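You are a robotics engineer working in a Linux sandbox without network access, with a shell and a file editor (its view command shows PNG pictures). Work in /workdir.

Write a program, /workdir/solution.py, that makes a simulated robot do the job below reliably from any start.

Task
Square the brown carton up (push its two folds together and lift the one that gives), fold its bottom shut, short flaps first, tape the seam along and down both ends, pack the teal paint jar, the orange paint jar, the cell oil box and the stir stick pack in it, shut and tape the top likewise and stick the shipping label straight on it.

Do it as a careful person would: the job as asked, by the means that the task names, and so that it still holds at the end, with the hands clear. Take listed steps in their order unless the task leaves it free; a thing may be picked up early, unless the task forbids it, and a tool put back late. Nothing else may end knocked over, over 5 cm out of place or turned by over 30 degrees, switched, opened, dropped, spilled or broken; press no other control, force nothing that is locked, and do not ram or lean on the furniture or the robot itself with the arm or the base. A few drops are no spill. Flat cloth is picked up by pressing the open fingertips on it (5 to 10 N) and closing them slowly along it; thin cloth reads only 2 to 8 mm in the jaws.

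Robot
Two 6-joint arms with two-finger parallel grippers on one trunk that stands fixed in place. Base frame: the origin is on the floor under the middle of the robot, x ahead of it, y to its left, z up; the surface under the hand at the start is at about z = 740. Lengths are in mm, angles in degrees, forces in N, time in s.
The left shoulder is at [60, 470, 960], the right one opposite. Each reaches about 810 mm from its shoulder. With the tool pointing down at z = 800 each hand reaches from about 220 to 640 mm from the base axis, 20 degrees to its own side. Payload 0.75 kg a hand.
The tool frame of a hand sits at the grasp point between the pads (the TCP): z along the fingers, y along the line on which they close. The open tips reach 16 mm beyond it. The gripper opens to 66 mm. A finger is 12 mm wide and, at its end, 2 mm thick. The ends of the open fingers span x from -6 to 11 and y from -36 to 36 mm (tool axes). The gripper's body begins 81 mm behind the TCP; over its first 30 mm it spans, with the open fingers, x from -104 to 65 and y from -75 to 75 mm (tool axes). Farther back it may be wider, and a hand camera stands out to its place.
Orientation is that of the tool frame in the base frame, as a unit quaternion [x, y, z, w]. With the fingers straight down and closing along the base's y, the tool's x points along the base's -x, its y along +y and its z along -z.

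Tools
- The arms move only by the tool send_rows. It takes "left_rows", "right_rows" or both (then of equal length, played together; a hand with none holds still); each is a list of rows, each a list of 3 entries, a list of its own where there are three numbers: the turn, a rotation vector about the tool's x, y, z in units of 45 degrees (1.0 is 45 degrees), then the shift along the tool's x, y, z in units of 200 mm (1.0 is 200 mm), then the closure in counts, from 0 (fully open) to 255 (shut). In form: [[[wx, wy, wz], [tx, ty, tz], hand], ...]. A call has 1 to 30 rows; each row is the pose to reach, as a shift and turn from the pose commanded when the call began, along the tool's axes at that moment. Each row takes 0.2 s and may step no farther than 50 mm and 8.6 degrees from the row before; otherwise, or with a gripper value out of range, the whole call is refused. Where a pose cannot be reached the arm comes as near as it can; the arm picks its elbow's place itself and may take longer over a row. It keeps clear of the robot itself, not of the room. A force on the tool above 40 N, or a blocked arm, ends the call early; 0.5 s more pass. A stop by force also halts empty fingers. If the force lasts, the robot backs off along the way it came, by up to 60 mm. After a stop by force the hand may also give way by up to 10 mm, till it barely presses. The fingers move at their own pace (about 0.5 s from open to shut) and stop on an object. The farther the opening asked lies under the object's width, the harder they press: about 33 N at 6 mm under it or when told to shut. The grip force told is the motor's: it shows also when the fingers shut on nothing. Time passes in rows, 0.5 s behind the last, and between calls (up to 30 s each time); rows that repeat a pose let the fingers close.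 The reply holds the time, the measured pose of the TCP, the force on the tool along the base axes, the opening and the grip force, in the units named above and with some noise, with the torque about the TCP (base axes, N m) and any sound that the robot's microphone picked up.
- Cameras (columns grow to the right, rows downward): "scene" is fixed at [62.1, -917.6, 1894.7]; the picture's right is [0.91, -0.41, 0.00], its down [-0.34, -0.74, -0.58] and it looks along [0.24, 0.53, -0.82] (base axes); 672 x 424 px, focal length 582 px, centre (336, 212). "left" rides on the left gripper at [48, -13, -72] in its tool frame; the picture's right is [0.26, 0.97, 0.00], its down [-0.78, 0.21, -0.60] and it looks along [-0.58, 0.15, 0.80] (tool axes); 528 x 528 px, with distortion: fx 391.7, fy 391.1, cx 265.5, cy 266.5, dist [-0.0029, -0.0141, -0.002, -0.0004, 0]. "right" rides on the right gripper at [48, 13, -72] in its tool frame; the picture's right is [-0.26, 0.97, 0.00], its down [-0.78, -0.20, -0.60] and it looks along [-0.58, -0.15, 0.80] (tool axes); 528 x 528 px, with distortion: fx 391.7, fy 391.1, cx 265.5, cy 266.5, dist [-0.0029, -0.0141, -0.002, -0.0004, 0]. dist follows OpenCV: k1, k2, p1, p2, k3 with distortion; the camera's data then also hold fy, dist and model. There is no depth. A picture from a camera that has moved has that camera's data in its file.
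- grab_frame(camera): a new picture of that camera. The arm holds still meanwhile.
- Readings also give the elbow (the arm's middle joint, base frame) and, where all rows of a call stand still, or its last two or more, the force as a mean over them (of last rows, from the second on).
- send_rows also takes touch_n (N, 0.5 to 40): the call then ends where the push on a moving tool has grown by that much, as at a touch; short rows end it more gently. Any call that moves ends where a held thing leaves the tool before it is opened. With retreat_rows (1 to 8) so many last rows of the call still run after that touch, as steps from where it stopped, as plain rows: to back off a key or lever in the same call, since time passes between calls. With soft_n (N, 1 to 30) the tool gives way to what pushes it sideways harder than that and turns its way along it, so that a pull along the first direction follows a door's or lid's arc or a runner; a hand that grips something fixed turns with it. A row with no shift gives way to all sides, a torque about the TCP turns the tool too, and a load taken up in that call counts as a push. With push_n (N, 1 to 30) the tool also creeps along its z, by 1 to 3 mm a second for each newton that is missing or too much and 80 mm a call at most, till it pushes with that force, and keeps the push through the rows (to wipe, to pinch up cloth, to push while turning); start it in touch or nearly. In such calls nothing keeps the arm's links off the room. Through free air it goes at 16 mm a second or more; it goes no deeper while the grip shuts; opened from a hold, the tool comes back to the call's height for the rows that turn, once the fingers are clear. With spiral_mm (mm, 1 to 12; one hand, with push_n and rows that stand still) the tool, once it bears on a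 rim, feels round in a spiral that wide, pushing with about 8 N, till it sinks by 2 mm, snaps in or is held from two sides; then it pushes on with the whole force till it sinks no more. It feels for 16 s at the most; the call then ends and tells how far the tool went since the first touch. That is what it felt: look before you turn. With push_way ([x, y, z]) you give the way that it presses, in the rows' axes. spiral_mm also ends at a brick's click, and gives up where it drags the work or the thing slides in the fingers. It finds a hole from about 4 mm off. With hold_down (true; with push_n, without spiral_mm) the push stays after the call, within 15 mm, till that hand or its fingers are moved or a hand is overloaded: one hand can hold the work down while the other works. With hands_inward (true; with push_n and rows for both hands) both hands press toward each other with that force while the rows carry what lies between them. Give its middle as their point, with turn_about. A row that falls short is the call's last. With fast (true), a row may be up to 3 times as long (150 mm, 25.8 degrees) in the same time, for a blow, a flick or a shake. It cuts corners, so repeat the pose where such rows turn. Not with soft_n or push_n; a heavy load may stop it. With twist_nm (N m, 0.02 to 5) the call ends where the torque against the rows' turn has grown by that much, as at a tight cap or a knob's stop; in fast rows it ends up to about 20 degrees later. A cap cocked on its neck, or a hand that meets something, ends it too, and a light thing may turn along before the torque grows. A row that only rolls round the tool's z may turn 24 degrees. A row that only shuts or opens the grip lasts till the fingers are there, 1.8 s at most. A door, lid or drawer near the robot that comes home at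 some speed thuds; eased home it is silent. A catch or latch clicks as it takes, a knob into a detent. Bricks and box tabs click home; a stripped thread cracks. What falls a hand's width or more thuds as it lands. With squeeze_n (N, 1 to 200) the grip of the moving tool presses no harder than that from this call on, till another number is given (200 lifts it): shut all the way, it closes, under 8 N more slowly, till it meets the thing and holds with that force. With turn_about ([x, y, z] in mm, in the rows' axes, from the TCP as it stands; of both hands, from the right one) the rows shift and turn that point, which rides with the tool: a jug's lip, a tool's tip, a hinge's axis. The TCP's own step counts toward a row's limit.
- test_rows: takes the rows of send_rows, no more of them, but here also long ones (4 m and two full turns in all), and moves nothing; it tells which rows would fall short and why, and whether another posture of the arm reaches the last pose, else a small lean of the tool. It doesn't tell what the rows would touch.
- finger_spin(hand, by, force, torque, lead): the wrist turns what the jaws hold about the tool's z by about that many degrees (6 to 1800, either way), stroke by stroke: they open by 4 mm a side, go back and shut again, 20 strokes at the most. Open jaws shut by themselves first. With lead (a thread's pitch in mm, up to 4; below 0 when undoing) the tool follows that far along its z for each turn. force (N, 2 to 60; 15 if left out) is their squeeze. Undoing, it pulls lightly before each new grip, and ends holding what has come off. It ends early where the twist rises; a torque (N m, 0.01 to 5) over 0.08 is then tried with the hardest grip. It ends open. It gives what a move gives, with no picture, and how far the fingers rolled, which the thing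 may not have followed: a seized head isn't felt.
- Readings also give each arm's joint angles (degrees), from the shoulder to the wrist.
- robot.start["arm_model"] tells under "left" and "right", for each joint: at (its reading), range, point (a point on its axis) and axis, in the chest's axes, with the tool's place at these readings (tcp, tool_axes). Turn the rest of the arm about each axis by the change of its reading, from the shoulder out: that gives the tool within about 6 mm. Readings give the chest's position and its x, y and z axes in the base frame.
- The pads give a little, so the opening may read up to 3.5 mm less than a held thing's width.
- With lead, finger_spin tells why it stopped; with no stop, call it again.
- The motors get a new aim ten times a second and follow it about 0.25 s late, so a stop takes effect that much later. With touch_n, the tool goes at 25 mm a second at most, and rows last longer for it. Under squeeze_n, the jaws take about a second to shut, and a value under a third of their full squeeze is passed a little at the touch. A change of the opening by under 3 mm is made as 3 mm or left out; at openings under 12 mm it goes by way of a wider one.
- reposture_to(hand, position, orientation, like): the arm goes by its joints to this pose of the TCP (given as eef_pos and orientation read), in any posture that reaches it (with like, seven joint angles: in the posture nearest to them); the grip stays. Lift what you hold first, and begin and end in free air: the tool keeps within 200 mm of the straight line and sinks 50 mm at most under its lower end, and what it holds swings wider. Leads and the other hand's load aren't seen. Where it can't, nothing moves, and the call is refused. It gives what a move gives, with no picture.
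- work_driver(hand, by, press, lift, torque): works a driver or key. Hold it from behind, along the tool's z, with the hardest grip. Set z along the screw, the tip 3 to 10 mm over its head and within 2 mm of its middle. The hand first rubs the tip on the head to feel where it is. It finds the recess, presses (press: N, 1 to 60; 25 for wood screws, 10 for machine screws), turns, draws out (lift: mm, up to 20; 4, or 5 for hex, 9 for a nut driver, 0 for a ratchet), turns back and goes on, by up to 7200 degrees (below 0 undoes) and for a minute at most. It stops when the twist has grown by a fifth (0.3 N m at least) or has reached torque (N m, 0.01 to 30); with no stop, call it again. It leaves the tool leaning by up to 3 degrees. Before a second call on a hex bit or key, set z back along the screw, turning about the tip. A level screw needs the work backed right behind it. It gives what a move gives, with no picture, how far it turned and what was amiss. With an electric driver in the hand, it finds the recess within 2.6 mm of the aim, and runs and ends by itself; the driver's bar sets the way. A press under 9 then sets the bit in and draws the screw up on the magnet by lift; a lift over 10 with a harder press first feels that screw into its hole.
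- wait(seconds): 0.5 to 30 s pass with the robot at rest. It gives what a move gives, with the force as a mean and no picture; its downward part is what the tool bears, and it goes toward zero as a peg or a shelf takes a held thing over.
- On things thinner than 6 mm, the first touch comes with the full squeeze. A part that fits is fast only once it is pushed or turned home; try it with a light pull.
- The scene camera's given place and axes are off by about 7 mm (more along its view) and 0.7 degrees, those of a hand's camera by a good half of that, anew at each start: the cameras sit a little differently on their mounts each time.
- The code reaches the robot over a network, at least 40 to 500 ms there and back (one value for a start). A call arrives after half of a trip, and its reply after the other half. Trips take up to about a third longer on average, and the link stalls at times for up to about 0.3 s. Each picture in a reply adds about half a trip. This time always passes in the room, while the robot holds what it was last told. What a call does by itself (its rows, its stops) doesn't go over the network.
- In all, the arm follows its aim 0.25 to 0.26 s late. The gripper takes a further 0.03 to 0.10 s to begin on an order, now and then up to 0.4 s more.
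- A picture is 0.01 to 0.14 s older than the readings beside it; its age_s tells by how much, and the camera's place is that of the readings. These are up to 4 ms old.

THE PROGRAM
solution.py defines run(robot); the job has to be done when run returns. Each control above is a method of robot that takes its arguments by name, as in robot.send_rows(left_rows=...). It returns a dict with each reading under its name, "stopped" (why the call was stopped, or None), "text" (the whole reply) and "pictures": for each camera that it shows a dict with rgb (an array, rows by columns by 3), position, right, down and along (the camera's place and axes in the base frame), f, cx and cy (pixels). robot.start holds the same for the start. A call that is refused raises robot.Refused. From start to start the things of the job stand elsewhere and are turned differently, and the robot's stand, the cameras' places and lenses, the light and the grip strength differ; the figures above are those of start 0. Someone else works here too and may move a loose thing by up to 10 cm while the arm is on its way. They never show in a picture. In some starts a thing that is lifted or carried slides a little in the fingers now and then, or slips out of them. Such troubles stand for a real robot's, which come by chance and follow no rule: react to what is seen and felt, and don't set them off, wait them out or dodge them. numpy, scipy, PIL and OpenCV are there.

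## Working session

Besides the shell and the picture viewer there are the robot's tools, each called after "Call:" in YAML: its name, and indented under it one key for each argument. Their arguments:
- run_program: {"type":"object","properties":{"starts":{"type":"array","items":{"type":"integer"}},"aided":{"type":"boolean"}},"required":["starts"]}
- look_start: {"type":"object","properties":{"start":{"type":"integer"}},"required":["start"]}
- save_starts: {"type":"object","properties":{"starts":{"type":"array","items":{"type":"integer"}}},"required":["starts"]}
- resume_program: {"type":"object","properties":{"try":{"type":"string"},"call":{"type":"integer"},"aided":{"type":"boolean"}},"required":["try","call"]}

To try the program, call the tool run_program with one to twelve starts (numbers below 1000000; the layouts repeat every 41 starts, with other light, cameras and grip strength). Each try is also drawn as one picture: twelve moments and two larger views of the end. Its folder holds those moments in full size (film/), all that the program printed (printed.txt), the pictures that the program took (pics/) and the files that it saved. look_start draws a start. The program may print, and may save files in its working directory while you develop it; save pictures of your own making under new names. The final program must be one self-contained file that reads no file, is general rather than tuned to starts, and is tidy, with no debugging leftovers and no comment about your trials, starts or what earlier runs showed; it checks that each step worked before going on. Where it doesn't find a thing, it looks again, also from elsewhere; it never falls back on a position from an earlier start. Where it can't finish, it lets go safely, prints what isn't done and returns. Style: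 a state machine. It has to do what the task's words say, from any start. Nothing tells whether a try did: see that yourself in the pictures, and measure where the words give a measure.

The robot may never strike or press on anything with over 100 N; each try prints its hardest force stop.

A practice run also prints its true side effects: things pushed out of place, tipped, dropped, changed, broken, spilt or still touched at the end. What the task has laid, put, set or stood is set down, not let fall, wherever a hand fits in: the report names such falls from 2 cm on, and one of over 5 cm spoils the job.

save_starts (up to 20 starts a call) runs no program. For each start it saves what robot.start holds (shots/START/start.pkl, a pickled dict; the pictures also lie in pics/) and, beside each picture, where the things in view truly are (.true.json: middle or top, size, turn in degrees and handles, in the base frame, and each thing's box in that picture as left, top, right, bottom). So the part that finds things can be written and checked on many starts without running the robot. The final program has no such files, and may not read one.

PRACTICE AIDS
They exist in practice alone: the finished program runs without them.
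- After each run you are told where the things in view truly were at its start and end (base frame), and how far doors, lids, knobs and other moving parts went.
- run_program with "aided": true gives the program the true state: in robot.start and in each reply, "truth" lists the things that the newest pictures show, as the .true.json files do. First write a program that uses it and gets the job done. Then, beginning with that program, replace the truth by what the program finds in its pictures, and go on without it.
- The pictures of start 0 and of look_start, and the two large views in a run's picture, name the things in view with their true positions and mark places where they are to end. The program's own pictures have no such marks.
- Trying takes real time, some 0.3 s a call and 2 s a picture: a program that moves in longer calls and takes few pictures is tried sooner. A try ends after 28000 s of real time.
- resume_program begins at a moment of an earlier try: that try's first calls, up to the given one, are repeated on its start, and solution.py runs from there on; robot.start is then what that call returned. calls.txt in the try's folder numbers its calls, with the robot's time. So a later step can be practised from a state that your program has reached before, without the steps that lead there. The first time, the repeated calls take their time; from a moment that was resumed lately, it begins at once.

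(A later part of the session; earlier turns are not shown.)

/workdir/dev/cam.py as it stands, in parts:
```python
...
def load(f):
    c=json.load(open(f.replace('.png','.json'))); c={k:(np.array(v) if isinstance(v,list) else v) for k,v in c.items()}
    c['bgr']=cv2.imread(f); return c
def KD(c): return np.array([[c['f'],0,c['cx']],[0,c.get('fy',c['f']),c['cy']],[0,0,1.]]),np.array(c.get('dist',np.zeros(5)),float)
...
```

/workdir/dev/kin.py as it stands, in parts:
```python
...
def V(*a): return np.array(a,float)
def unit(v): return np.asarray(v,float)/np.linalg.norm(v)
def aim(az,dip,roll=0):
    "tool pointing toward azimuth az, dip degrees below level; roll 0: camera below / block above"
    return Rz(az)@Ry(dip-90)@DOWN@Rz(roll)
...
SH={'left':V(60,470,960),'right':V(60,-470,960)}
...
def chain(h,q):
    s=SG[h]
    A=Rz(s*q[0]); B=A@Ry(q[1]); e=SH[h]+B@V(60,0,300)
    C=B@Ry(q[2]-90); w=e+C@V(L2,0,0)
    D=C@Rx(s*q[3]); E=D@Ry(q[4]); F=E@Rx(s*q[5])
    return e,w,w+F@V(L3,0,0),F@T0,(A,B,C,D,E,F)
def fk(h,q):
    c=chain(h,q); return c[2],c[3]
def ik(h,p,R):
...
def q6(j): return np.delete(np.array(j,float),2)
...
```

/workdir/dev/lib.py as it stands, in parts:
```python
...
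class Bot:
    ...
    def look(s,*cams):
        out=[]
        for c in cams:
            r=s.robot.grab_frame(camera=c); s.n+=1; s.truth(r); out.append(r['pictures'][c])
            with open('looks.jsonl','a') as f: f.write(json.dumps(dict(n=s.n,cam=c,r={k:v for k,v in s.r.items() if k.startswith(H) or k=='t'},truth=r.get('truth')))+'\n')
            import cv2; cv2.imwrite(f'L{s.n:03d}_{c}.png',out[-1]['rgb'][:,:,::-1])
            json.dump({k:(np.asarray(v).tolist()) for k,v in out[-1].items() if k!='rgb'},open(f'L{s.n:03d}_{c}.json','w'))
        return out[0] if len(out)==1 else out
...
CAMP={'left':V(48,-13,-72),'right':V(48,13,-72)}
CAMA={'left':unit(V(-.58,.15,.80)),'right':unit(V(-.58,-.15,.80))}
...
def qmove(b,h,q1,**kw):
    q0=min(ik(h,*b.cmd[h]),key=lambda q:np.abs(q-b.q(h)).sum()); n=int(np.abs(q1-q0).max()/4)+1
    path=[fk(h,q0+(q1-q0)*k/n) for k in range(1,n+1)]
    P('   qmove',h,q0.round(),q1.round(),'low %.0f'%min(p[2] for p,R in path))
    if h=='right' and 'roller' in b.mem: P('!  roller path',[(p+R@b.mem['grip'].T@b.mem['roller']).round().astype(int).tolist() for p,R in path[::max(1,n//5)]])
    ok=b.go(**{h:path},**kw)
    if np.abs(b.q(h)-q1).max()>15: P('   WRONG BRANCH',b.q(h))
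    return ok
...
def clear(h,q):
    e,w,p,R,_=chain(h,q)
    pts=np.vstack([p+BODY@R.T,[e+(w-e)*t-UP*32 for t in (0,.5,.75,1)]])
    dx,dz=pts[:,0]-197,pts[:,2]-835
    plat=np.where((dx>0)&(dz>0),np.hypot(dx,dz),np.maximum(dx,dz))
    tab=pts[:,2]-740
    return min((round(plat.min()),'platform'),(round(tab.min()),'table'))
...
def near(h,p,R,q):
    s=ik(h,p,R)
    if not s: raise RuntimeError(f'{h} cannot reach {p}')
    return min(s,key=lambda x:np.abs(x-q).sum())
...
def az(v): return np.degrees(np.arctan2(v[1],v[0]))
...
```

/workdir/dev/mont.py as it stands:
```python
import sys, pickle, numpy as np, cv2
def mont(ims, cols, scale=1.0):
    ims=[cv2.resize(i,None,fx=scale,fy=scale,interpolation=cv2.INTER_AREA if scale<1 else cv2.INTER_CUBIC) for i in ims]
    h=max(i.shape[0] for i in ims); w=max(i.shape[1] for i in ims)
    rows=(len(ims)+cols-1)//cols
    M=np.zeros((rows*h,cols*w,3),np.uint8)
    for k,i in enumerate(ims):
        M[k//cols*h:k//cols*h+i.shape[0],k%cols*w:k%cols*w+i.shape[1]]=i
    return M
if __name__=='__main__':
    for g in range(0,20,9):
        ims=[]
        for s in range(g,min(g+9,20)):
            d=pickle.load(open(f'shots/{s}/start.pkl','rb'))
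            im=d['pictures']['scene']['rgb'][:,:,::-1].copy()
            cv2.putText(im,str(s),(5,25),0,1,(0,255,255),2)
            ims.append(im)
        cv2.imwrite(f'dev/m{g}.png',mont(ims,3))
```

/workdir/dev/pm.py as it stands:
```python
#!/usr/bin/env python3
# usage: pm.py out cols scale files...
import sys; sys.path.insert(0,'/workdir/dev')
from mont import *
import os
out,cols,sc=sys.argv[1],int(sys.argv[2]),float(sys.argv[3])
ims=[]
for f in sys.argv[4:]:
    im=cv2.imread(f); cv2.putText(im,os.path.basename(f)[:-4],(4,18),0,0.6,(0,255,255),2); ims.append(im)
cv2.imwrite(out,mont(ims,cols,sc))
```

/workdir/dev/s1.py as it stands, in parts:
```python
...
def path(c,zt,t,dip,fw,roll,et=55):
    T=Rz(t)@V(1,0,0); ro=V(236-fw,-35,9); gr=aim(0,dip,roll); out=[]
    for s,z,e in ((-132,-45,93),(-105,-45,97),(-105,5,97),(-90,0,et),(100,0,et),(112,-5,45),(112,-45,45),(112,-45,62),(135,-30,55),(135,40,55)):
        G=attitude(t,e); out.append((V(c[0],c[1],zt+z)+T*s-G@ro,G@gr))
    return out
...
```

View /workdir/dev/a.png

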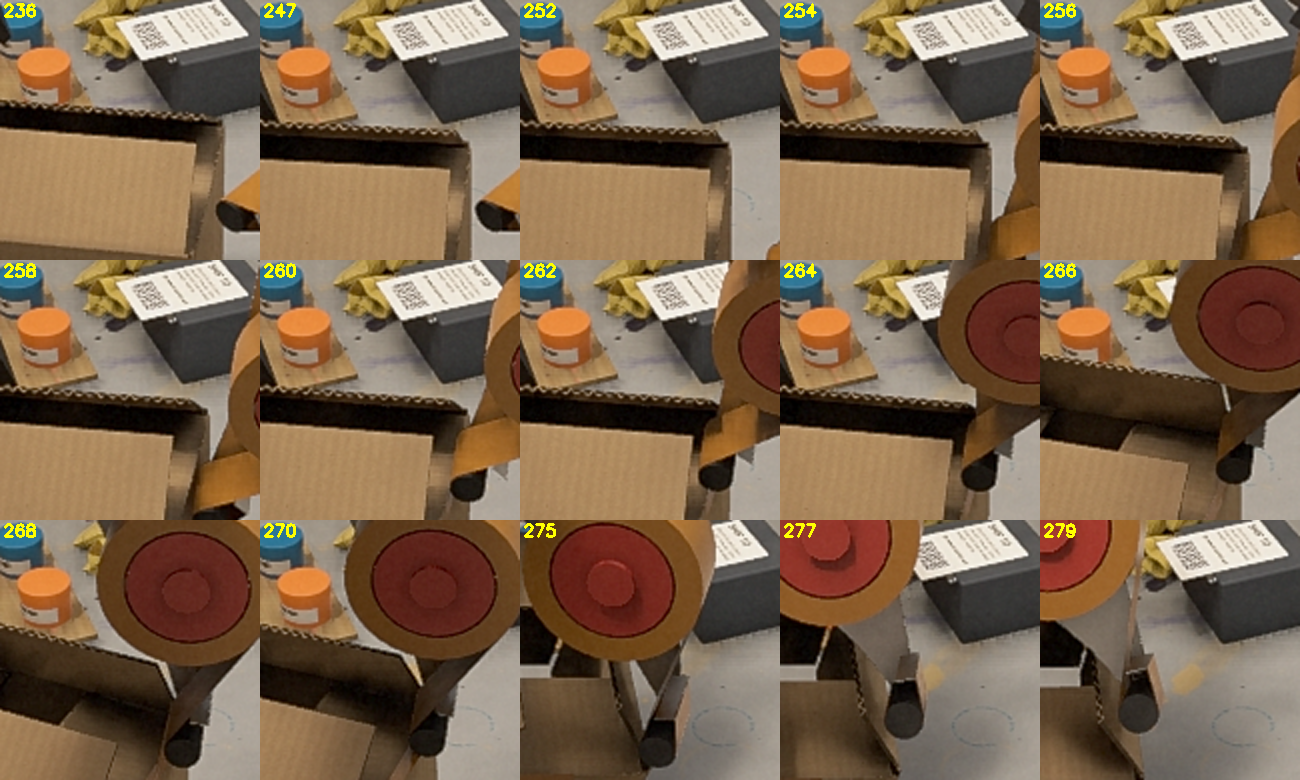

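```bash
cd /workdir
cat > dev/calrun.py <<'E'
import sys; sys.path.insert(0,'/workdir/dev')
from lib import *
PARK={'left':V(10,-25,105,0,70,0),'right':V(-10,-25,105,0,70,0)}
def poses(h,n,rng):
    out=[]
    while len(out)<n:
        p=V(rng.uniform(230,560),rng.uniform(-330,120) if h=='left' else rng.uniform(-560,40),rng.uniform(880,1100))
        a=az(p-SH[h])+rng.uniform(-70,70); R=aim(a,rng.uniform(25,92),rng.uniform(-180,180))
        c=p+R@CAMP[h]; d=R@CAMA[h]
        if d[2]>-.4: continue
        g=c+d*(740-c[2])/d[2]
        if not(280<g[0]<720 and -520<g[1]<160): continue
        s=[q for q in ik(h,p,R) if q[4]>12 and abs(q[3])<110 and q[2]>25 and clear(h,q)[0]>40]
        if s: out.append(s[0])
    return out
def run(robot):
    b=Bot(robot); b.verbose=False; rng=np.random.default_rng(int(abs(b.r['right_eef_pos'][0])*10))
    for h in H: qmove(b,h,PARK[h])
    b.look('scene')
    for h in H:
        L=poses(h,44,rng); q=PARK[h]
        while L:
            L.sort(key=lambda x:np.abs((x-q)*V(1,1,1,1,1,.6)).max())
            for i,x in enumerate(L):
                if all(clear(h,q+(x-q)*k)[0]>25 and fk(h,q+(x-q)*k)[0][2]>850 for k in np.linspace(0,1,9)): break
            else: break
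            q=L.pop(i); qmove(b,h,q); b.look(h)
        qmove(b,h,PARK[h])
E
cp dev/calrun.py solution.py; python3 dev/dry.py 7 | head -1;  python3 dev/dry.py 0 | head -1; python3 - <<'E'
import json
l=json.loads(open('/workdir/runs/053_start7/looks.jsonl').readline()); print(l['truth'][1])
print(json.load(open('/workdir/runs/053_start7/L248_left.json')))
E
```

```text
DRY OK
DRY OK
{'name': 'teal paint jar', 'centre': [440.0, 258.0, 769.0], 'size': [54.0, 54.0, 42.0], 'yaw': -91.0, 'tilt': 0, 'foot_top_z': [748.0, 790.0], 'n': 236}
{'position': [232.9, -110.5, 949.6], 'right': [0.4764, 0.8494, -0.2273], 'down': [0.1522, 0.1749, 0.9727], 'along': [0.8659, -0.498, -0.046], 'f': 391.7, 'cx': 265.5, 'cy': 266.5, 'fy': 391.1, 'dist': [-0.0029, -0.0141, -0.002, -0.0004, 0.0], 'model': 'radial', 'age_s': 0.031}
```

Call:
run_program:
  starts: [7,0,12]

```text
start 7: the program ran to its end; ended at 322 s after 183 calls; force stops 0; side effects: none; picture: runs/054_start7/film.png
truly, at the start (base frame, mm): brown carton middle [393.0, -88.0, 742.0], turned -87.0 degrees; teal paint jar middle [440.0, 258.0, 769.0], turned -91.0 degrees; brown carton inside top [349.0, -90.0, 818.0], turned -87.0 degrees; orange paint jar middle [438.0, 158.0, 769.0], turned -91.0 degrees; cell oil box middle [341.0, 275.0, 766.0], turned -91.0 degrees; stir stick pack middle [339.0, 172.0, 761.0], turned -91.0 degrees; shipping label middle [576.0, 122.0, 815.0], turned -91.0 degrees; order board middle [384.0, 209.0, 744.0], turned -91.0 degrees; brown carton left bottom flap middle [307.0, -62.0, 748.0], turned to 0.0 degrees (shut 90.0, open 0.0); brown carton front bottom flap middle [305.0, -92.0, 742.0], turned to 0.0 degrees (shut 90.0, open 0.0); brown carton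 left wall middle [392.0, -58.0, 748.0], turned to 2.0 degrees (shut 90.0, open 0.0); brown carton back bottom flap middle [312.0, -242.0, 751.0], turned to 0.0 degrees (shut 90.0, open 0.0); brown carton back wall middle [401.0, -238.0, 751.0], turned to 178.0 degrees (shut 90.0, open 0.0); brown carton left top flap middle [477.0, -53.0, 748.0], turned to 0.0 degrees (shut 90.0, open 0.0); brown carton front top flap middle [482.0, -83.0, 742.0], turned to 0.0 degrees (shut 90.0, open 0.0); brown carton right bottom flap middle [318.0, -272.0, 744.0], turned to -0.0 degrees (shut 90.0, open 0.0)
truly, at the end (base frame, mm): teal paint jar middle [440.0, 258.0, 769.0], turned -91.0 degrees; brown carton inside top [349.0, -90.0, 818.0], turned -87.0 degrees; orange paint jar middle [438.0, 158.0, 769.0], turned -91.0 degrees; cell oil box middle [341.0, 275.0, 766.0], turned -91.0 degrees; stir stick pack middle [339.0, 172.0, 761.0], turned -91.0 degrees; red tape gun middle [453.0, -581.0, 777.0], turned -12.0 degrees; tape gun board middle [452.0, -590.0, 744.0], turned -104.0 degrees; order board middle [384.0, 209.0, 744.0], turned -91.0 degrees; rumpled yellow t-shirt middle [607.0, 283.0, 776.0], its own corners (two of the hem, then the upper outer ends) [[607.0, 363.0, 742.0], [618.0, 290.0, 742.0], [515.0, 236.0, 741.0], [690.0, 338.0, 741.0]], the middle of its top edge [594.0, 201.0, 745.0], 19% lying open
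truly, parts that move: brown carton left bottom flap turns from 90 (shut) to 0 (open) degrees: 0 at the start, 0 to 0 on the way, 0 at the end; brown carton front bottom flap turns from 90 (shut) to 0 (open) degrees: 0 at the start, 0 to 0 on the way, 0 at the end; brown carton left wall turns from 90 (shut) to 0 (open) degrees: 2 at the start, 2 to 2 on the way, 2 at the end; brown carton back bottom flap turns from 90 (shut) to 0 (open) degrees: 0 at the start, 0 to 0 on the way, 0 at the end; brown carton back wall turns from 90 (shut) to 0 (open) degrees: 178 at the start, 178 to 178 on the way, 178 at the end; brown carton left top flap turns from 90 (shut) to 0 (open) degrees: 0 at the start, 0 to 0 on the way, 0 at the end; brown carton front top flap turns from 90 (shut) to 0 (open) degrees: 0 at the start, 0 to 0 on the way, 0 at the end; brown carton right bottom flap turns from 90 (shut) to 0 (open) degrees: -0 at the start, -0 to -0 on the way, -0 at the end

start 0: the program ran to its end; ended at 335 s after 186 calls; force stops 0; side effects: none; picture: runs/054_start0/film.png
truly, at the start (base frame, mm): teal paint jar middle [441.0, 78.0, 769.0], turned -94.0 degrees; brown carton inside top [313.0, -268.0, 818.0], turned -83.0 degrees; orange paint jar middle [434.0, -21.0, 769.0], turned -94.0 degrees; cell oil box middle [343.0, 101.0, 766.0], turned -94.0 degrees; stir stick pack middle [335.0, -2.0, 761.0], turned -94.0 degrees; shipping label middle [558.0, -1.0, 815.0], turned -111.0 degrees; order board middle [382.0, 33.0, 744.0], turned -94.0 degrees; brown carton back wall middle [376.0, -412.0, 751.0], turned to 178.0 degrees (shut 90.0, open 0.0); brown carton left wall middle [354.0, -233.0, 748.0], turned to 2.0 degrees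 (shut 90.0, open 0.0); brown carton back top flap middle [464.0, -401.0, 751.0], turned to 0.0 degrees (shut 90.0, open 0.0); brown carton back bottom flap middle [288.0, -423.0, 751.0], turned to 0.0 degrees (shut 90.0, open 0.0); brown carton front top flap middle [446.0, -252.0, 742.0], turned to 0.0 degrees (shut 90.0, open 0.0); brown carton front bottom flap middle [269.0, -274.0, 742.0], turned to 0.0 degrees (shut 90.0, open 0.0); brown carton left top flap middle [438.0, -223.0, 748.0], turned to 0.0 degrees (shut 90.0, open 0.0); brown carton left bottom flap middle [269.0, -243.0, 748.0], turned to 0.0 degrees (shut 90.0, open 0.0); label feeder middle [583.0, -10.0, 777.0], turned -111.0 degrees
truly, at the end (base frame, mm): teal paint jar middle [441.0, 78.0, 769.0], turned -94.0 degrees; brown carton inside top [313.0, -268.0, 818.0], turned -83.0 degrees; orange paint jar middle [434.0, -21.0, 769.0], turned -94.0 degrees; cell oil box middle [343.0, 101.0, 766.0], turned -94.0 degrees; stir stick pack middle [335.0, -2.0, 761.0], turned -94.0 degrees; shipping label middle [558.0, -1.0, 815.0], turned -111.0 degrees; brown carton back wall middle [376.0, -412.0, 751.0], turned to 178.0 degrees (shut 90.0, open 0.0); red tape gun middle [464.0, -672.0, 777.0], turned -6.0 degrees; brown carton back bottom flap middle [288.0, -423.0, 751.0], turned to 0.0 degrees (shut 90.0, open 0.0); brown carton back top flap middle [464.0, -401.0, 751.0], turned to 0.0 degrees (shut 90.0, open 0.0); tape gun board middle [464.0, -681.0, 744.0], turned -98.0 degrees
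truly, parts that move: brown carton back wall turns from 90 (shut) to 0 (open) degrees: 178 at the start, 178 to 178 on the way, 178 at the end; brown carton left wall turns from 90 (shut) to 0 (open) degrees: 2 at the start, 2 to 2 on the way, 2 at the end; brown carton back top flap turns from 90 (shut) to 0 (open) degrees: 0 at the start, 0 to 0 on the way, 0 at the end; brown carton back bottom flap turns from 90 (shut) to 0 (open) degrees: 0 at the start, 0 to 0 on the way, 0 at the end; brown carton front top flap turns from 90 (shut) to 0 (open) degrees: 0 at the start, 0 to 0 on the way, 0 at the end; brown carton front bottom flap turns from 90 (shut) to 0 (open) degrees: 0 at the start, 0 to 0 on the way, 0 at the end; brown carton left top flap turns from 90 (shut) to 0 (open) degrees: 0 at the start, 0 to 0 on the way, 0 at the end; brown carton left bottom flap turns from 90 (shut) to 0 (open) degrees: 0 at the start, 0 to 0 on the way, 0 at the end

start 12: the program ran to its end; ended at 342 s after 189 calls; force stops 0; side effects: none; picture: runs/054_start12/film.png
truly, at the start (base frame, mm): brown carton middle [349.0, -226.0, 742.0], turned -88.0 degrees; teal paint jar middle [386.0, -53.0, 769.0], turned 173.0 degrees; brown carton inside top [304.0, -227.0, 818.0], turned -88.0 degrees; orange paint jar middle [287.0, -40.0, 769.0], turned 173.0 degrees; cell oil box middle [413.0, 45.0, 766.0], turned 173.0 degrees; stir stick pack middle [311.0, 57.0, 761.0], turned 173.0 degrees; shipping label middle [544.0, -8.0, 815.0], turned -73.0 degrees; brown carton left wall middle [348.0, -196.0, 748.0], turned to 2.0 degrees (shut 90.0, open 0.0); brown carton back wall middle [353.0, -376.0, 751.0], turned to 178.0 degrees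 (shut 90.0, open 0.0); brown carton left top flap middle [433.0, -193.0, 748.0], turned to 0.0 degrees (shut 90.0, open 0.0); brown carton front top flap middle [437.0, -223.0, 742.0], turned to 0.0 degrees (shut 90.0, open 0.0); brown carton back top flap middle [441.0, -373.0, 751.0], turned to 0.0 degrees (shut 90.0, open 0.0); brown carton left bottom flap middle [263.0, -198.0, 748.0], turned to 0.0 degrees (shut 90.0, open 0.0); brown carton front bottom flap middle [260.0, -228.0, 742.0], turned to 0.0 degrees (shut 90.0, open 0.0); brown carton right wall middle [353.0, -406.0, 744.0], turned to 2.0 degrees (shut 90.0, open 0.0); brown carton back bottom flap middle [264.0, -378.0, 751.0], turned to 0.0 degrees (shut 90.0, open 0.0)
truly, at the end (base frame, mm): brown carton middle [349.0, -226.0, 742.0], turned -88.0 degrees; teal paint jar middle [386.0, -53.0, 769.0], turned 173.0 degrees; brown carton inside top [304.0, -227.0, 818.0], turned -88.0 degrees; orange paint jar middle [287.0, -40.0, 769.0], turned 173.0 degrees; cell oil box middle [413.0, 45.0, 766.0], turned 173.0 degrees; stir stick pack middle [311.0, 57.0, 761.0], turned 173.0 degrees; shipping label middle [544.0, -8.0, 815.0], turned -73.0 degrees; red tape gun middle [454.0, -663.0, 777.0], turned 15.0 degrees; brown carton right wall middle [353.0, -406.0, 744.0], turned to 2.0 degrees (shut 90.0, open 0.0); brown carton back wall middle [353.0, -376.0, 751.0], turned to 178.0 degrees (shut 90.0, open 0.0); brown carton right top flap middle [438.0, -403.0, 744.0], turned to -0.0 degrees (shut 90.0, open 0.0); brown carton back top flap middle [441.0, -373.0, 751.0], turned to 0.0 degrees (shut 90.0, open 0.0); brown carton right bottom flap middle [269.0, -408.0, 744.0], turned to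 -0.0 degrees (shut 90.0, open 0.0); tape gun board middle [457.0, -671.0, 744.0], turned -77.0 degrees; brown carton back bottom flap middle [264.0, -378.0, 751.0], turned to 0.0 degrees (shut 90.0, open 0.0)
truly, parts that move: brown carton left wall turns from 90 (shut) to 0 (open) degrees: 2 at the start, 2 to 2 on the way, 2 at the end; brown carton back wall turns from 90 (shut) to 0 (open) degrees: 178 at the start, 178 to 178 on the way, 178 at the end; brown carton left top flap turns from 90 (shut) to 0 (open) degrees: 0 at the start, 0 to 0 on the way, 0 at the end; brown carton front top flap turns from 90 (shut) to 0 (open) degrees: 0 at the start, 0 to 0 on the way, 0 at the end; brown carton back top flap turns from 90 (shut) to 0 (open) degrees: 0 at the start, 0 to 0 on the way, 0 at the end; brown carton left bottom flap turns from 90 (shut) to 0 (open) degrees: 0 at the start, 0 to 0 on the way, 0 at the end; brown carton front bottom flap turns from 90 (shut) to 0 (open) degrees: 0 at the start, 0 to 0 on the way, 0 at the end; brown carton right wall turns from 90 (shut) to 0 (open) degrees: 2 at the start, 2 to 2 on the way, 2 at the end
```

```bash
cd /workdir; nproc; free -g | head -2; python3 -c "import cv2,scipy; print(cv2.__version__,scipy.__version__,hasattr(cv2,'SIFT_create'))"; python3 dev/pm.py dev/a.png 6 0.42 $(ls runs/054_start7/L*_left.png | sed -n '1~8p') $(ls runs/054_start0/L*_left.png | sed -n '1~8p') $(ls runs/054_start12/L*_right.png | sed -n '1~8p'); python3 -c "
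import json; print(json.load(open('/workdir/shots/7/pics/000_left.true.json'))['things'][0]); print(json.load(open('/workdir/shots/7/pics/000_left.true.json')).keys())"
```

```text
2
               total        used        free      shared  buff/cache   available
Mem:               3           0           3           0           0           3
4.12.0 1.16.1 True
{'name': 'brown carton', 'centre': [393.0, -88.0, 742.0], 'size': [210.0, 101.0, 4.0], 'yaw': -87.0, 'tilt': 0, 'foot_top_z': [740.0, 743.0], 'box': [26, -1, 35, 107]}
dict_keys(['time_s', 'things'])
```

View /workdir/dev/a.png

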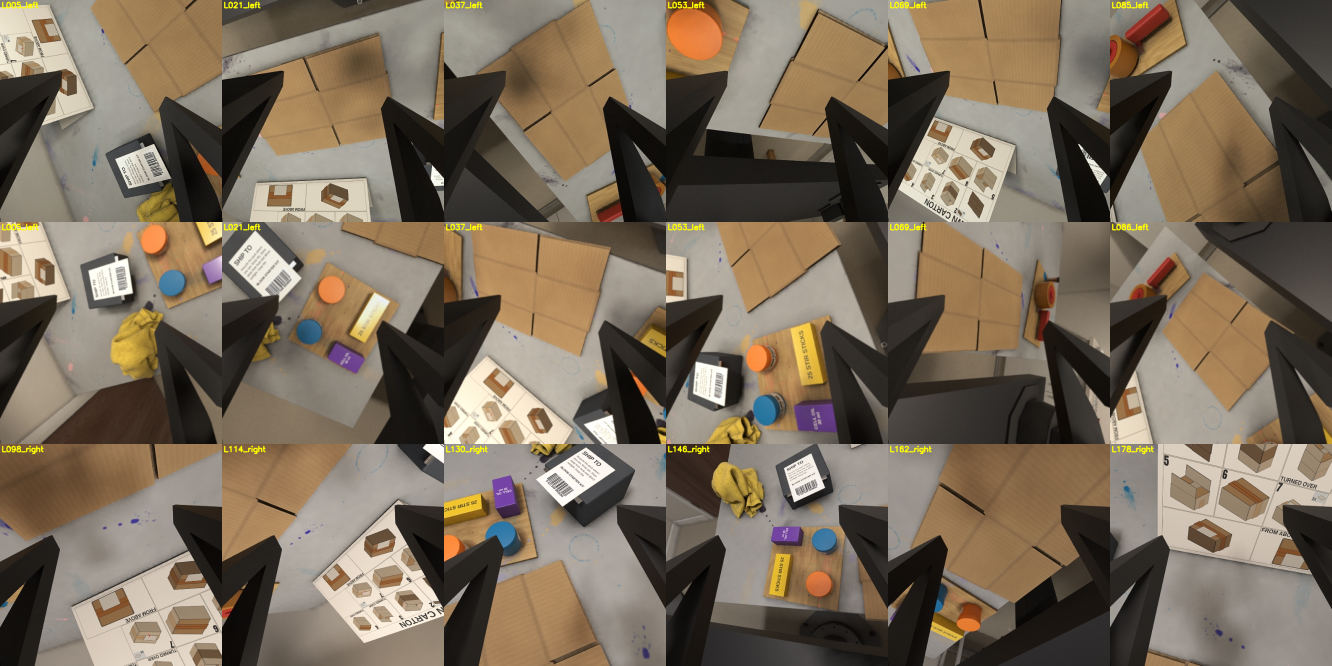

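```bash
cd /workdir; cat > dev/ba.py <<'E'
import sys,glob,json,pickle,time; sys.path.insert(0,'/workdir/dev')
from lib import *
import cv2
from cam import load,KD
import scipy.sparse as sp
def fingermask(h):
    m=np.full((528,528),255,np.uint8)
    for poly in ([(0,235),(160,150),(170,200),(0,528)],[(375,205),(410,200),(528,270),(528,528),(440,528)]):
        p=np.array(poly); 
        if h=='right': p[:,0]=527-p[:,0]
        cv2.fillPoly(m,[p],0)
    return cv2.erode(m,np.ones((25,25),np.uint8))
def shots(run):
    out=[]; sift=cv2.SIFT_create(900,contrastThreshold=.02); M={l['n']:l for l in map(json.loads,open(run+'/moves.jsonl'))}
    for l in map(json.loads,open(run+'/looks.jsonl')):
        h=l['cam']
        if h=='scene': continue
        c=load(f"{run}/L{l['n']:03d}_{h}.png"); r=l['r']
        k,d=sift.detectAndCompute(cv2.cvtColor(c['bgr'],cv2.COLOR_BGR2GRAY),fingermask(h))
        if len(k)<5: continue
        n=cv2.undistortPoints(np.array([x.pt for x in k]).reshape(-1,1,2),*KD(c)).reshape(-1,2)
        d=np.sqrt(d/d.sum(1,keepdims=True)); prev=M[max(x for x in M if x<l['n']-1)]['r']
        U,_,Vt=np.linalg.svd(np.c_[c['right'],c['down'],c['along']])
        out.append(dict(h=h,n=l['n'],p=c['position'],R=U@Vt,uv=n,d=d.astype(np.float32),q=q6(r[h+'_joint angles']),qprev=q6(prev[h+'_joint angles']),tcp=V(*r[h+'_eef_pos']),Rt=Rot.from_quat(r[h+'_orientation']).as_matrix()))
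    return out
def rays(s,i): d=np.c_[s['uv'][i],np.ones(len(i))]@s['R'].T; return d/np.linalg.norm(d,axis=1,keepdims=True)
def tracks(S,tol=7):
    par={}
    def find(a):
        while par.setdefault(a,a)!=a: par[a]=par[par[a]]; a=par[a]
        return a
    for i,a in enumerate(S):
        for j in range(i):
            b=S[j]; sim=a['d']@b['d'].T; best=sim.argmax(1); top=np.sort(np.partition(sim,-2,axis=1)[:,-2:],axis=1)
            ia=np.where(((1-top[:,1])<.6*(1-top[:,0]))&(sim.argmax(0)[best]==np.arange(len(best)))&(top[:,1]>.9))[0]; ib=best[ia]
            if len(ia)<7: continue
            u,v=rays(a,ia),rays(b,ib); base=unit(b['p']-a['p']); n=np.cross(base,u); n/=np.linalg.norm(n,axis=1,keepdims=True)
            ok=np.abs((n*v).sum(1))<np.radians(tol); ia,ib=ia[ok],ib[ok]
            if len(ia)<7: continue
            Hm,m=cv2.findHomography(a['uv'][ia],b['uv'][ib],cv2.RANSAC,2.5/390); keep=np.zeros(len(ia),bool)
            if m is not None and m.sum()>=6: keep|=m.ravel()>0
            if len(ia)>=12:
                E,m=cv2.findEssentialMat(a['uv'][ia],b['uv'][ib],np.eye(3),cv2.RANSAC,.99,1./390)
                if m is not None and m.sum()>=12: keep|=m.ravel()>0
            for x,y in zip(ia[keep],ib[keep]): par[find((i,x))]=find((j,y))
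    T={}
    for a in list(par): T.setdefault(find(a),[]).append(a)
    obs=[]; k=0
    for t in T.values():
        cams=[c for c,_ in t]; t=[x for x in t if cams.count(x[0])==1]
        if len(t)>=3: obs+=[(c,k,*S[c]['uv'][f]) for c,f in t]; k+=1
    o=np.array(obs); return o[:,0].astype(int),o[:,1].astype(int),o[:,2:]
def skew(v): z=np.zeros(len(v)); return np.stack([z,-v[:,2],v[:,1],v[:,2],z,-v[:,0],-v[:,1],v[:,0],z],1).reshape(-1,3,3)
def triang(Pc,Rc,ci,pi,uv,w):
    d=np.einsum('nij,nj->ni',Rc[ci],np.c_[uv,np.ones(len(uv))]); d/=np.linalg.norm(d,axis=1,keepdims=True)
    A=(np.eye(3)-d[:,:,None]*d[:,None,:])*w[:,None,None]; n=pi.max()+1
    SA=np.zeros((n,3,3))+1e-7*np.eye(3); Sb=np.zeros((n,3))+1e-7*V(500,-100,800); np.add.at(SA,pi,A); np.add.at(Sb,pi,np.einsum('nij,nj->ni',A,Pc[ci]))
    return np.linalg.solve(SA,Sb[:,:,None])[:,:,0]
def reduced(Pc,Rc,X,ci,pi,uv,scale):
    "normal equations in the cameras' twists (shift mm, turn rad; base axes), points eliminated"
    D=X[pi]-Pc[ci]; Y=np.einsum('nji,nj->ni',Rc[ci],D); z=np.maximum(Y[:,2],20); r=(Y[:,:2]/z[:,None]-uv)*390
    e=np.linalg.norm(r,axis=1); w=(Y[:,2]>20)/(1+(e/scale)**2)**1.5/.5**2
    Jp=np.zeros((len(z),2,3)); Jp[:,0,0]=Jp[:,1,1]=390/z; Jp[:,:,2]=-390*Y[:,:2]/z[:,None]**2
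    JX=Jp@Rc[ci].transpose(0,2,1); JC=np.concatenate([-JX,JX@skew(D)],2); n=len(X); m=len(Pc)
    Vv=np.zeros((n,3,3))+1e-5*np.eye(3); gx=np.zeros((n,3)); np.add.at(Vv,pi,w[:,None,None]*JX.transpose(0,2,1)@JX); np.add.at(gx,pi,np.einsum('n,nij,ni->nj',w,JX,r))
    U=np.zeros((m,6,6)); gc=np.zeros((m,6)); np.add.at(U,ci,w[:,None,None]*JC.transpose(0,2,1)@JC); np.add.at(gc,ci,np.einsum('n,nij,ni->nj',w,JC,r))
    Wb=w[:,None,None]*JC.transpose(0,2,1)@JX
    rows=(6*ci[:,None,None]+np.arange(6)[None,:,None]+0*Wb).ravel().astype(int); cols=(3*pi[:,None,None]+np.arange(3)[None,None,:]+0*Wb).ravel().astype(int)
    W=sp.csr_matrix((Wb.ravel(),(rows,cols)),(6*m,3*n)); Vi=sp.bsr_matrix((np.linalg.inv(Vv),np.arange(n),np.arange(n+1))).tocsr()
    Hh=sp.block_diag(list(U)).toarray()-(W@Vi@W.T).toarray(); g=gc.ravel()-W@(Vi@gx.ravel())
    return Hh,g,(lambda dc:-(Vi@(gx.ravel()+W.T@dc)).reshape(-1,3)),e
def free(S,ci,pi,uv):
    P0=np.array([s['p'] for s in S]); R0=np.array([s['R'] for s in S]); Pc,Rc=P0.copy(),R0.copy()
    X=triang(Pc,Rc,ci,pi,uv,np.ones(len(ci))); pr=np.tile([1/10**2]*3+[1/np.radians(3)**2]*3,len(S))
    for sc in (30,30,20,12,8,5,3,2,1.5,1.5,1.2,1,1,1,1):
        Hh,g,back,e=reduced(Pc,Rc,X,ci,pi,uv,sc); cur=np.c_[Pc-P0,Rot.from_matrix(Rc@R0.transpose(0,2,1)).as_rotvec()].ravel()
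        d=-np.linalg.solve(Hh+np.diag(pr),g+pr*cur); X=X+np.clip(back(d),-60,60); d=d.reshape(-1,6); Pc=Pc+d[:,:3]; Rc=Rot.from_rotvec(d[:,3:]).as_matrix()@Rc
    return Pc,Rc,X,e,Hh
if __name__=='__main__':
    for run in sys.argv[1:]:
        t=time.time(); S=shots(run); ci,pi,uv=tracks(S); Pc,Rc,X,e,Hh=free(S,ci,pi,uv)
        cnt=np.bincount(ci[e<1.5],minlength=len(S))
        print(run,len(S),'pics',pi.max()+1,'points',len(ci),'obs, median px %.2f'%np.median(e),'inl %.2f'%(e<1.5).mean(),'per pic',np.percentile(cnt,[10,25,50,90]),'%.0fs'%(time.time()-t))
        for s in S: s.pop('d')
        pickle.dump((S,ci,pi,uv,Pc,Rc,X,e,Hh),open(run+'/ba.pkl','wb'))
E
python3 dev/ba.py runs/054_start7 runs/054_start0 runs/054_start12
```

```text
runs/054_start7 87 pics 1407 points 8222 obs, median px 0.32 inl 0.82 per pic [ 30.2  42.   69.  132.6] 10s
runs/054_start0 88 pics 2053 points 13329 obs, median px 0.35 inl 0.82 per pic [ 32.7  57.2 118.5 235.2] 13s
runs/054_start12 88 pics 1991 points 12632 obs, median px 0.31 inl 0.84 per pic [ 24.7  36.8 109.  248.3] 12s
```

```bash
cd /workdir; cat > dev/reg.py <<'E'
import sys; sys.path.insert(0,'/workdir/dev')
from ba import *
np.set_printoptions(precision=2)
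def axes(h,q):
    e,w,p,R,(A,B,C,D,E,F)=chain(h,q); s=SG[h]
    return np.array([s*UP,A[:,1],A[:,1],s*C[:,0],D[:,1],s*E[:,0]]),np.array([SH[h],SH[h],e,w,w,w])
def gravity(h,q):
    "torque of gravity about each joint, N m, from a rough mass model"
    e,w,p,R,_=chain(h,q); ax,pt=axes(h,q)
    M=[(1,.8,SH[h]+(e-SH[h])*.75),(2,.32,e+(w-e)*.35),(3,.41,e+(w-e)*.8),(4,.11,w+R[:,2]*45),(5,.60,w+R@V(-10,0,95))]
    return V(*[sum(np.cross((c-pt[j])/1000,-9.81*m*UP)@ax[j] for k,m,c in M if k>=j) for j in range(6)])
def design(S,Pc,feats):
    cols={}
    def add(name,i,tw): cols.setdefault(name,np.zeros((len(S),6)))[i]+=tw
    for i,s in enumerate(S):
        h=s['h']; ax,pt=axes(h,s['q']); J=np.radians(np.c_[np.cross(ax,Pc[i]-pt),ax]); tau=gravity(h,s['q']); mv=np.sign(s['q']-s['qprev'])
        for j in range(6):
            add(f'{h[0]}off{j+1}',i,J[j])
            if 'flex' in feats and j: add(f'flex{j+1}',i,J[j]*tau[j])
            if 'sign' in feats and j: add(f'sign{j+1}',i,J[j]*np.tanh(tau[j]/.02))
            if 'move' in feats: add(f'move{j+1}',i,J[j]*mv[j])
            if 'hflex' in feats and j: add(f'{h[0]}flex{j+1}',i,J[j]*tau[j])
            if 'hsign' in feats and j: add(f'{h[0]}sign{j+1}',i,J[j]*np.tanh(tau[j]/.02))
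            if 'hmove' in feats: add(f'{h[0]}move{j+1}',i,J[j]*mv[j])
            if 'gain' in feats: add(f'{h[0]}gain{j+1}',i,J[j]*s['q'][j]/100)
        for j in range(3):
            add(f'{h[0]}mp{j}',i,np.r_[s['Rt'][:,j],0,0,0]); add(f'{h[0]}mr{j}',i,np.r_[0,0,0,np.radians(s['Rt'][:,j])])
            a=np.eye(3)[j]
            if 'base' in feats: add(f'{h[0]}bp{j}',i,np.r_[a,0,0,0]); add(f'{h[0]}br{j}',i,np.radians(np.r_[np.cross(a,Pc[i]-SH[h]),a]))
    return list(cols),np.array([c.ravel() for c in cols.values()]).T
def fit(run,feats,show=False):
    S,ci,pi,uv,Pc,Rc,X,e,Hh=pickle.load(open(run+'/ba.pkl','rb')); n=len(S)
    d=np.c_[Pc-[s['p'] for s in S],Rot.from_matrix(Rc@np.array([s['R'].T for s in S])).as_rotvec()].ravel()
    names,B=design(S,Pc,feats); c0=Pc.mean(0)
    G=[np.c_[np.tile(a,(n,1)),np.zeros((n,3))].ravel() for a in np.eye(3)]+[np.radians(np.c_[np.cross(a,Pc-c0),np.tile(a,(n,1))]).ravel() for a in np.eye(3)]+[np.c_[(Pc-c0)/100,np.zeros((n,3))].ravel()]
    B=np.c_[B,np.array(G).T]; cnt=np.bincount(ci[e<1.5],minlength=n); good=cnt>=30; w=good*1.
    sc=np.tile([1]*3+[1/np.radians(.3)]*3,n)
    for it in range(6):
        W=sc*np.repeat(w,6); th=np.linalg.solve((B.T*W**2)@B+np.eye(B.shape[1])/25,(B.T*W**2)@d); r=(d-B@th).reshape(-1,6)
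        m=np.linalg.norm(r*sc.reshape(-1,6),axis=1); w=good/np.sqrt(1+(m/(2*np.median(m[good])))**2)
    tc=r[:,:3]+np.cross(r[:,3:],[s['tcp']-s['p'] for s in S]); f=lambda x:np.percentile(np.linalg.norm(x[good],axis=1),[50,90])
    print(run[-7:],feats,'tcp mm',f(tc),'deg',f(np.degrees(r[:,3:])))
    if show:
        D={}
        for k,v in zip(names,th): D.setdefault(k[:-1],[]).append(v)
        print('   ',' '.join(f'{k}{np.array(v)}' for k,v in D.items()),'gauge',th[-7:])
    return S,r,good
if __name__=='__main__':
    for run in ('runs/054_start7','runs/054_start0','runs/054_start12'):
        for f in ([],['flex'],['flex','sign'],['flex','sign','move'],['hflex','hsign','hmove'],['flex','sign','move','gain'],['flex','sign','move','base']): fit(run,f,f==['flex','sign','move'])
E
python3 dev/reg.py
```

```text
_start7 [] tcp mm [0.77 1.58] deg [0.12 0.27]
_start7 ['flex'] tcp mm [0.73 1.49] deg [0.12 0.27]
_start7 ['flex', 'sign'] tcp mm [0.74 1.48] deg [0.12 0.27]
_start7 ['flex', 'sign', 'move'] tcp mm [0.76 1.5 ] deg [0.12 0.24]
    loff[-1.85 -0.34  0.13  3.34  1.72  1.85] move[ 0.   -0.01 -0.03  0.01 -0.01 -0.01] flex[ 0.    0.03 -0.12 -0.33  0.27] sign[-0.03 -0.1  -0.01 -0.01  0.03] lmp[ 5.28 -2.16 -4.09] lmr[ 0.02 -0.07 -0.15] roff[ 0.75  0.06 -0.23 -0.04 -1.9  -1.71] rmp[ 2.11 -0.04 -2.23] rmr[0.16 0.39 0.66] gauge [-3.56 -8.37 -4.56 -0.01 -0.85 -1.43 -1.66]
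_start7 ['hflex', 'hsign', 'hmove'] tcp mm [0.73 1.4 ] deg [0.12 0.25]
_start7 ['flex', 'sign', 'move', 'gain'] tcp mm [0.6  1.26] deg [0.12 0.24]
_start7 ['flex', 'sign', 'move', 'base'] tcp mm [0.56 1.28] deg [0.09 0.25]
_start0 [] tcp mm [0.75 1.45] deg [0.17 0.46]
_start0 ['flex'] tcp mm [0.75 1.41] deg [0.18 0.44]
_start0 ['flex', 'sign'] tcp mm [0.74 1.4 ] deg [0.18 0.44]
_start0 ['flex', 'sign', 'move'] tcp mm [0.73 1.38] deg [0.17 0.38]
    loff[ 0.24  0.34  0.01 -0.34 -1.47 -1.05] move[-0.   -0.01 -0.   -0.04 -0.04 -0.02] flex[ 0.01 -0.05  0.19  0.32  1.29] sign[ 0.17  0.02 -0.02 -0.02 -0.04] lmp[ 6.95  1.42 -2.89] lmr[0.2  0.33 0.54] roff[ 0.75  0.05  0.01 -2.65 -0.71  2.53] rmp[-5.63 -1.85  6.81] rmr[ 0.35 -0.29 -1.23] gauge [ 0.58 -0.26  4.23 -0.07  0.75 -0.03  0.34]
_start0 ['hflex', 'hsign', 'hmove'] tcp mm [0.7  1.37] deg [0.15 0.3 ]
_start0 ['flex', 'sign', 'move', 'gain'] tcp mm [0.72 1.32] deg [0.17 0.38]
_start0 ['flex', 'sign', 'move', 'base'] tcp mm [0.48 1.18] deg [0.09 0.19]
start12 [] tcp mm [0.41 0.8 ] deg [0.08 0.18]
start12 ['flex'] tcp mm [0.39 0.73] deg [0.08 0.17]
start12 ['flex', 'sign'] tcp mm [0.42 0.72] deg [0.08 0.18]
start12 ['flex', 'sign', 'move'] tcp mm [0.4  0.73] deg [0.08 0.17]
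    loff[-1.13 -0.35  0.09  3.14  1.41  0.01] move[ 0.    0.   -0.   -0.01  0.   -0.  ] flex[ 0.01  0.04 -0.06 -0.18  0.27] sign[ 0.04  0.   -0.    0.02 -0.  ] lmp[-3.84 -1.54  4.98] lmr[-0.17 -0.01 -1.75] roff[ 0.8   0.09 -0.08 -2.11  0.67 -0.33] rmp[-3.56 -0.48  6.68] rmr[ 0.14  0.51 -0.72] gauge [-3.06 -4.13  6.65  0.56 -1.3  -1.13  0.06]
start12 ['hflex', 'hsign', 'hmove'] tcp mm [0.39 0.74] deg [0.08 0.16]
start12 ['flex', 'sign', 'move', 'gain'] tcp mm [0.39 0.75] deg [0.08 0.16]
start12 ['flex', 'sign', 'move', 'base'] tcp mm [0.35 0.77] deg [0.07 0.14]
```

```bash
cd /workdir
cat > dev/fr.py <<'E'
import sys; sys.path.insert(0,'/workdir/dev')
from reg import *
for run in ('runs/054_start7','runs/054_start0','runs/054_start12'):
    L=[json.loads(l) for l in open(run+'/moves.jsonl')]
    for h in H:
        E=[];M=[];T=[]
        for a,b in zip(L,L[1:]):
            if a['cmd'][h]==b['cmd'][h]: continue
            r=b['r']; q=near(h,V(*r[h+'_eef_pos']),Rot.from_quat(r[h+'_orientation']).as_matrix(),q6(r[h+'_joint angles']))
            qc=near(h,V(*b['cmd'][h][0]),np.array(b['cmd'][h][1]),q); E.append(q6(r[h+'_joint angles'])-qc); M.append(qc-q6(a['r'][h+'_joint angles'])); T.append(gravity(h,q))
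        E,M,T=map(np.array,(E,M,T)); o=''
        for j in range(6):
            k=np.abs(M[:,j])>4; s=np.sign(M[k,j]); A=np.c_[-s,-s*np.abs(T[k,j]),T[k,j],np.ones(k.sum())]
            th=np.linalg.solve(A.T@A+np.diag([0,.02,.02,0]),A.T@E[k,j]); o+=f' |{th} {np.std(E[k,j]-A@th):.2f}'
        print(run[-2:],h[0],o.replace('  ',' '))
print('tau range',T.min(0),T.max(0))
E
python3 dev/fr.py
```

```text
t7 l  |[0.01 0.  0.  0.01] 0.24 |[ 0.57 0.05 0.23 -0.86] 0.33 |[-1.27 0.48 -0.19 0.16] 0.61 |[ 0.19 0.56 -0.16 -0.24] 0.35 |[ 0.31 0.1 -0.43 0.39] 0.29 |[ 0.26 -0.29 3.84 -0.04] 0.36Traceback (most recent call last):
  File "/workdir/dev/fr.py", line 9, in <module>
    r=b['r']; q=near(h,V(*r[h+'_eef_pos']),Rot.from_quat(r[h+'_orientation']).as_matrix(),q6(r[h+'_joint angles']))
                ~~~~^^^^^^^^^^^^^^^^^^^^^^^^^^^^^^^^^^^^^^^^^^^^^^^^^^^^^^^^^^^^^^^^^^^^^^^^^^^^^^^^^^^^^^^^^^^^^^^
  File "/workdir/dev/lib.py", line 215, in near
    if not s: raise RuntimeError(f'{h} cannot reach {p}')
              ^^^^^^^^^^^^^^^^^^^^^^^^^^^^^^^^^^^^^^^^^^^
RuntimeError: right cannot reach [507.  -41.  962.9]
```

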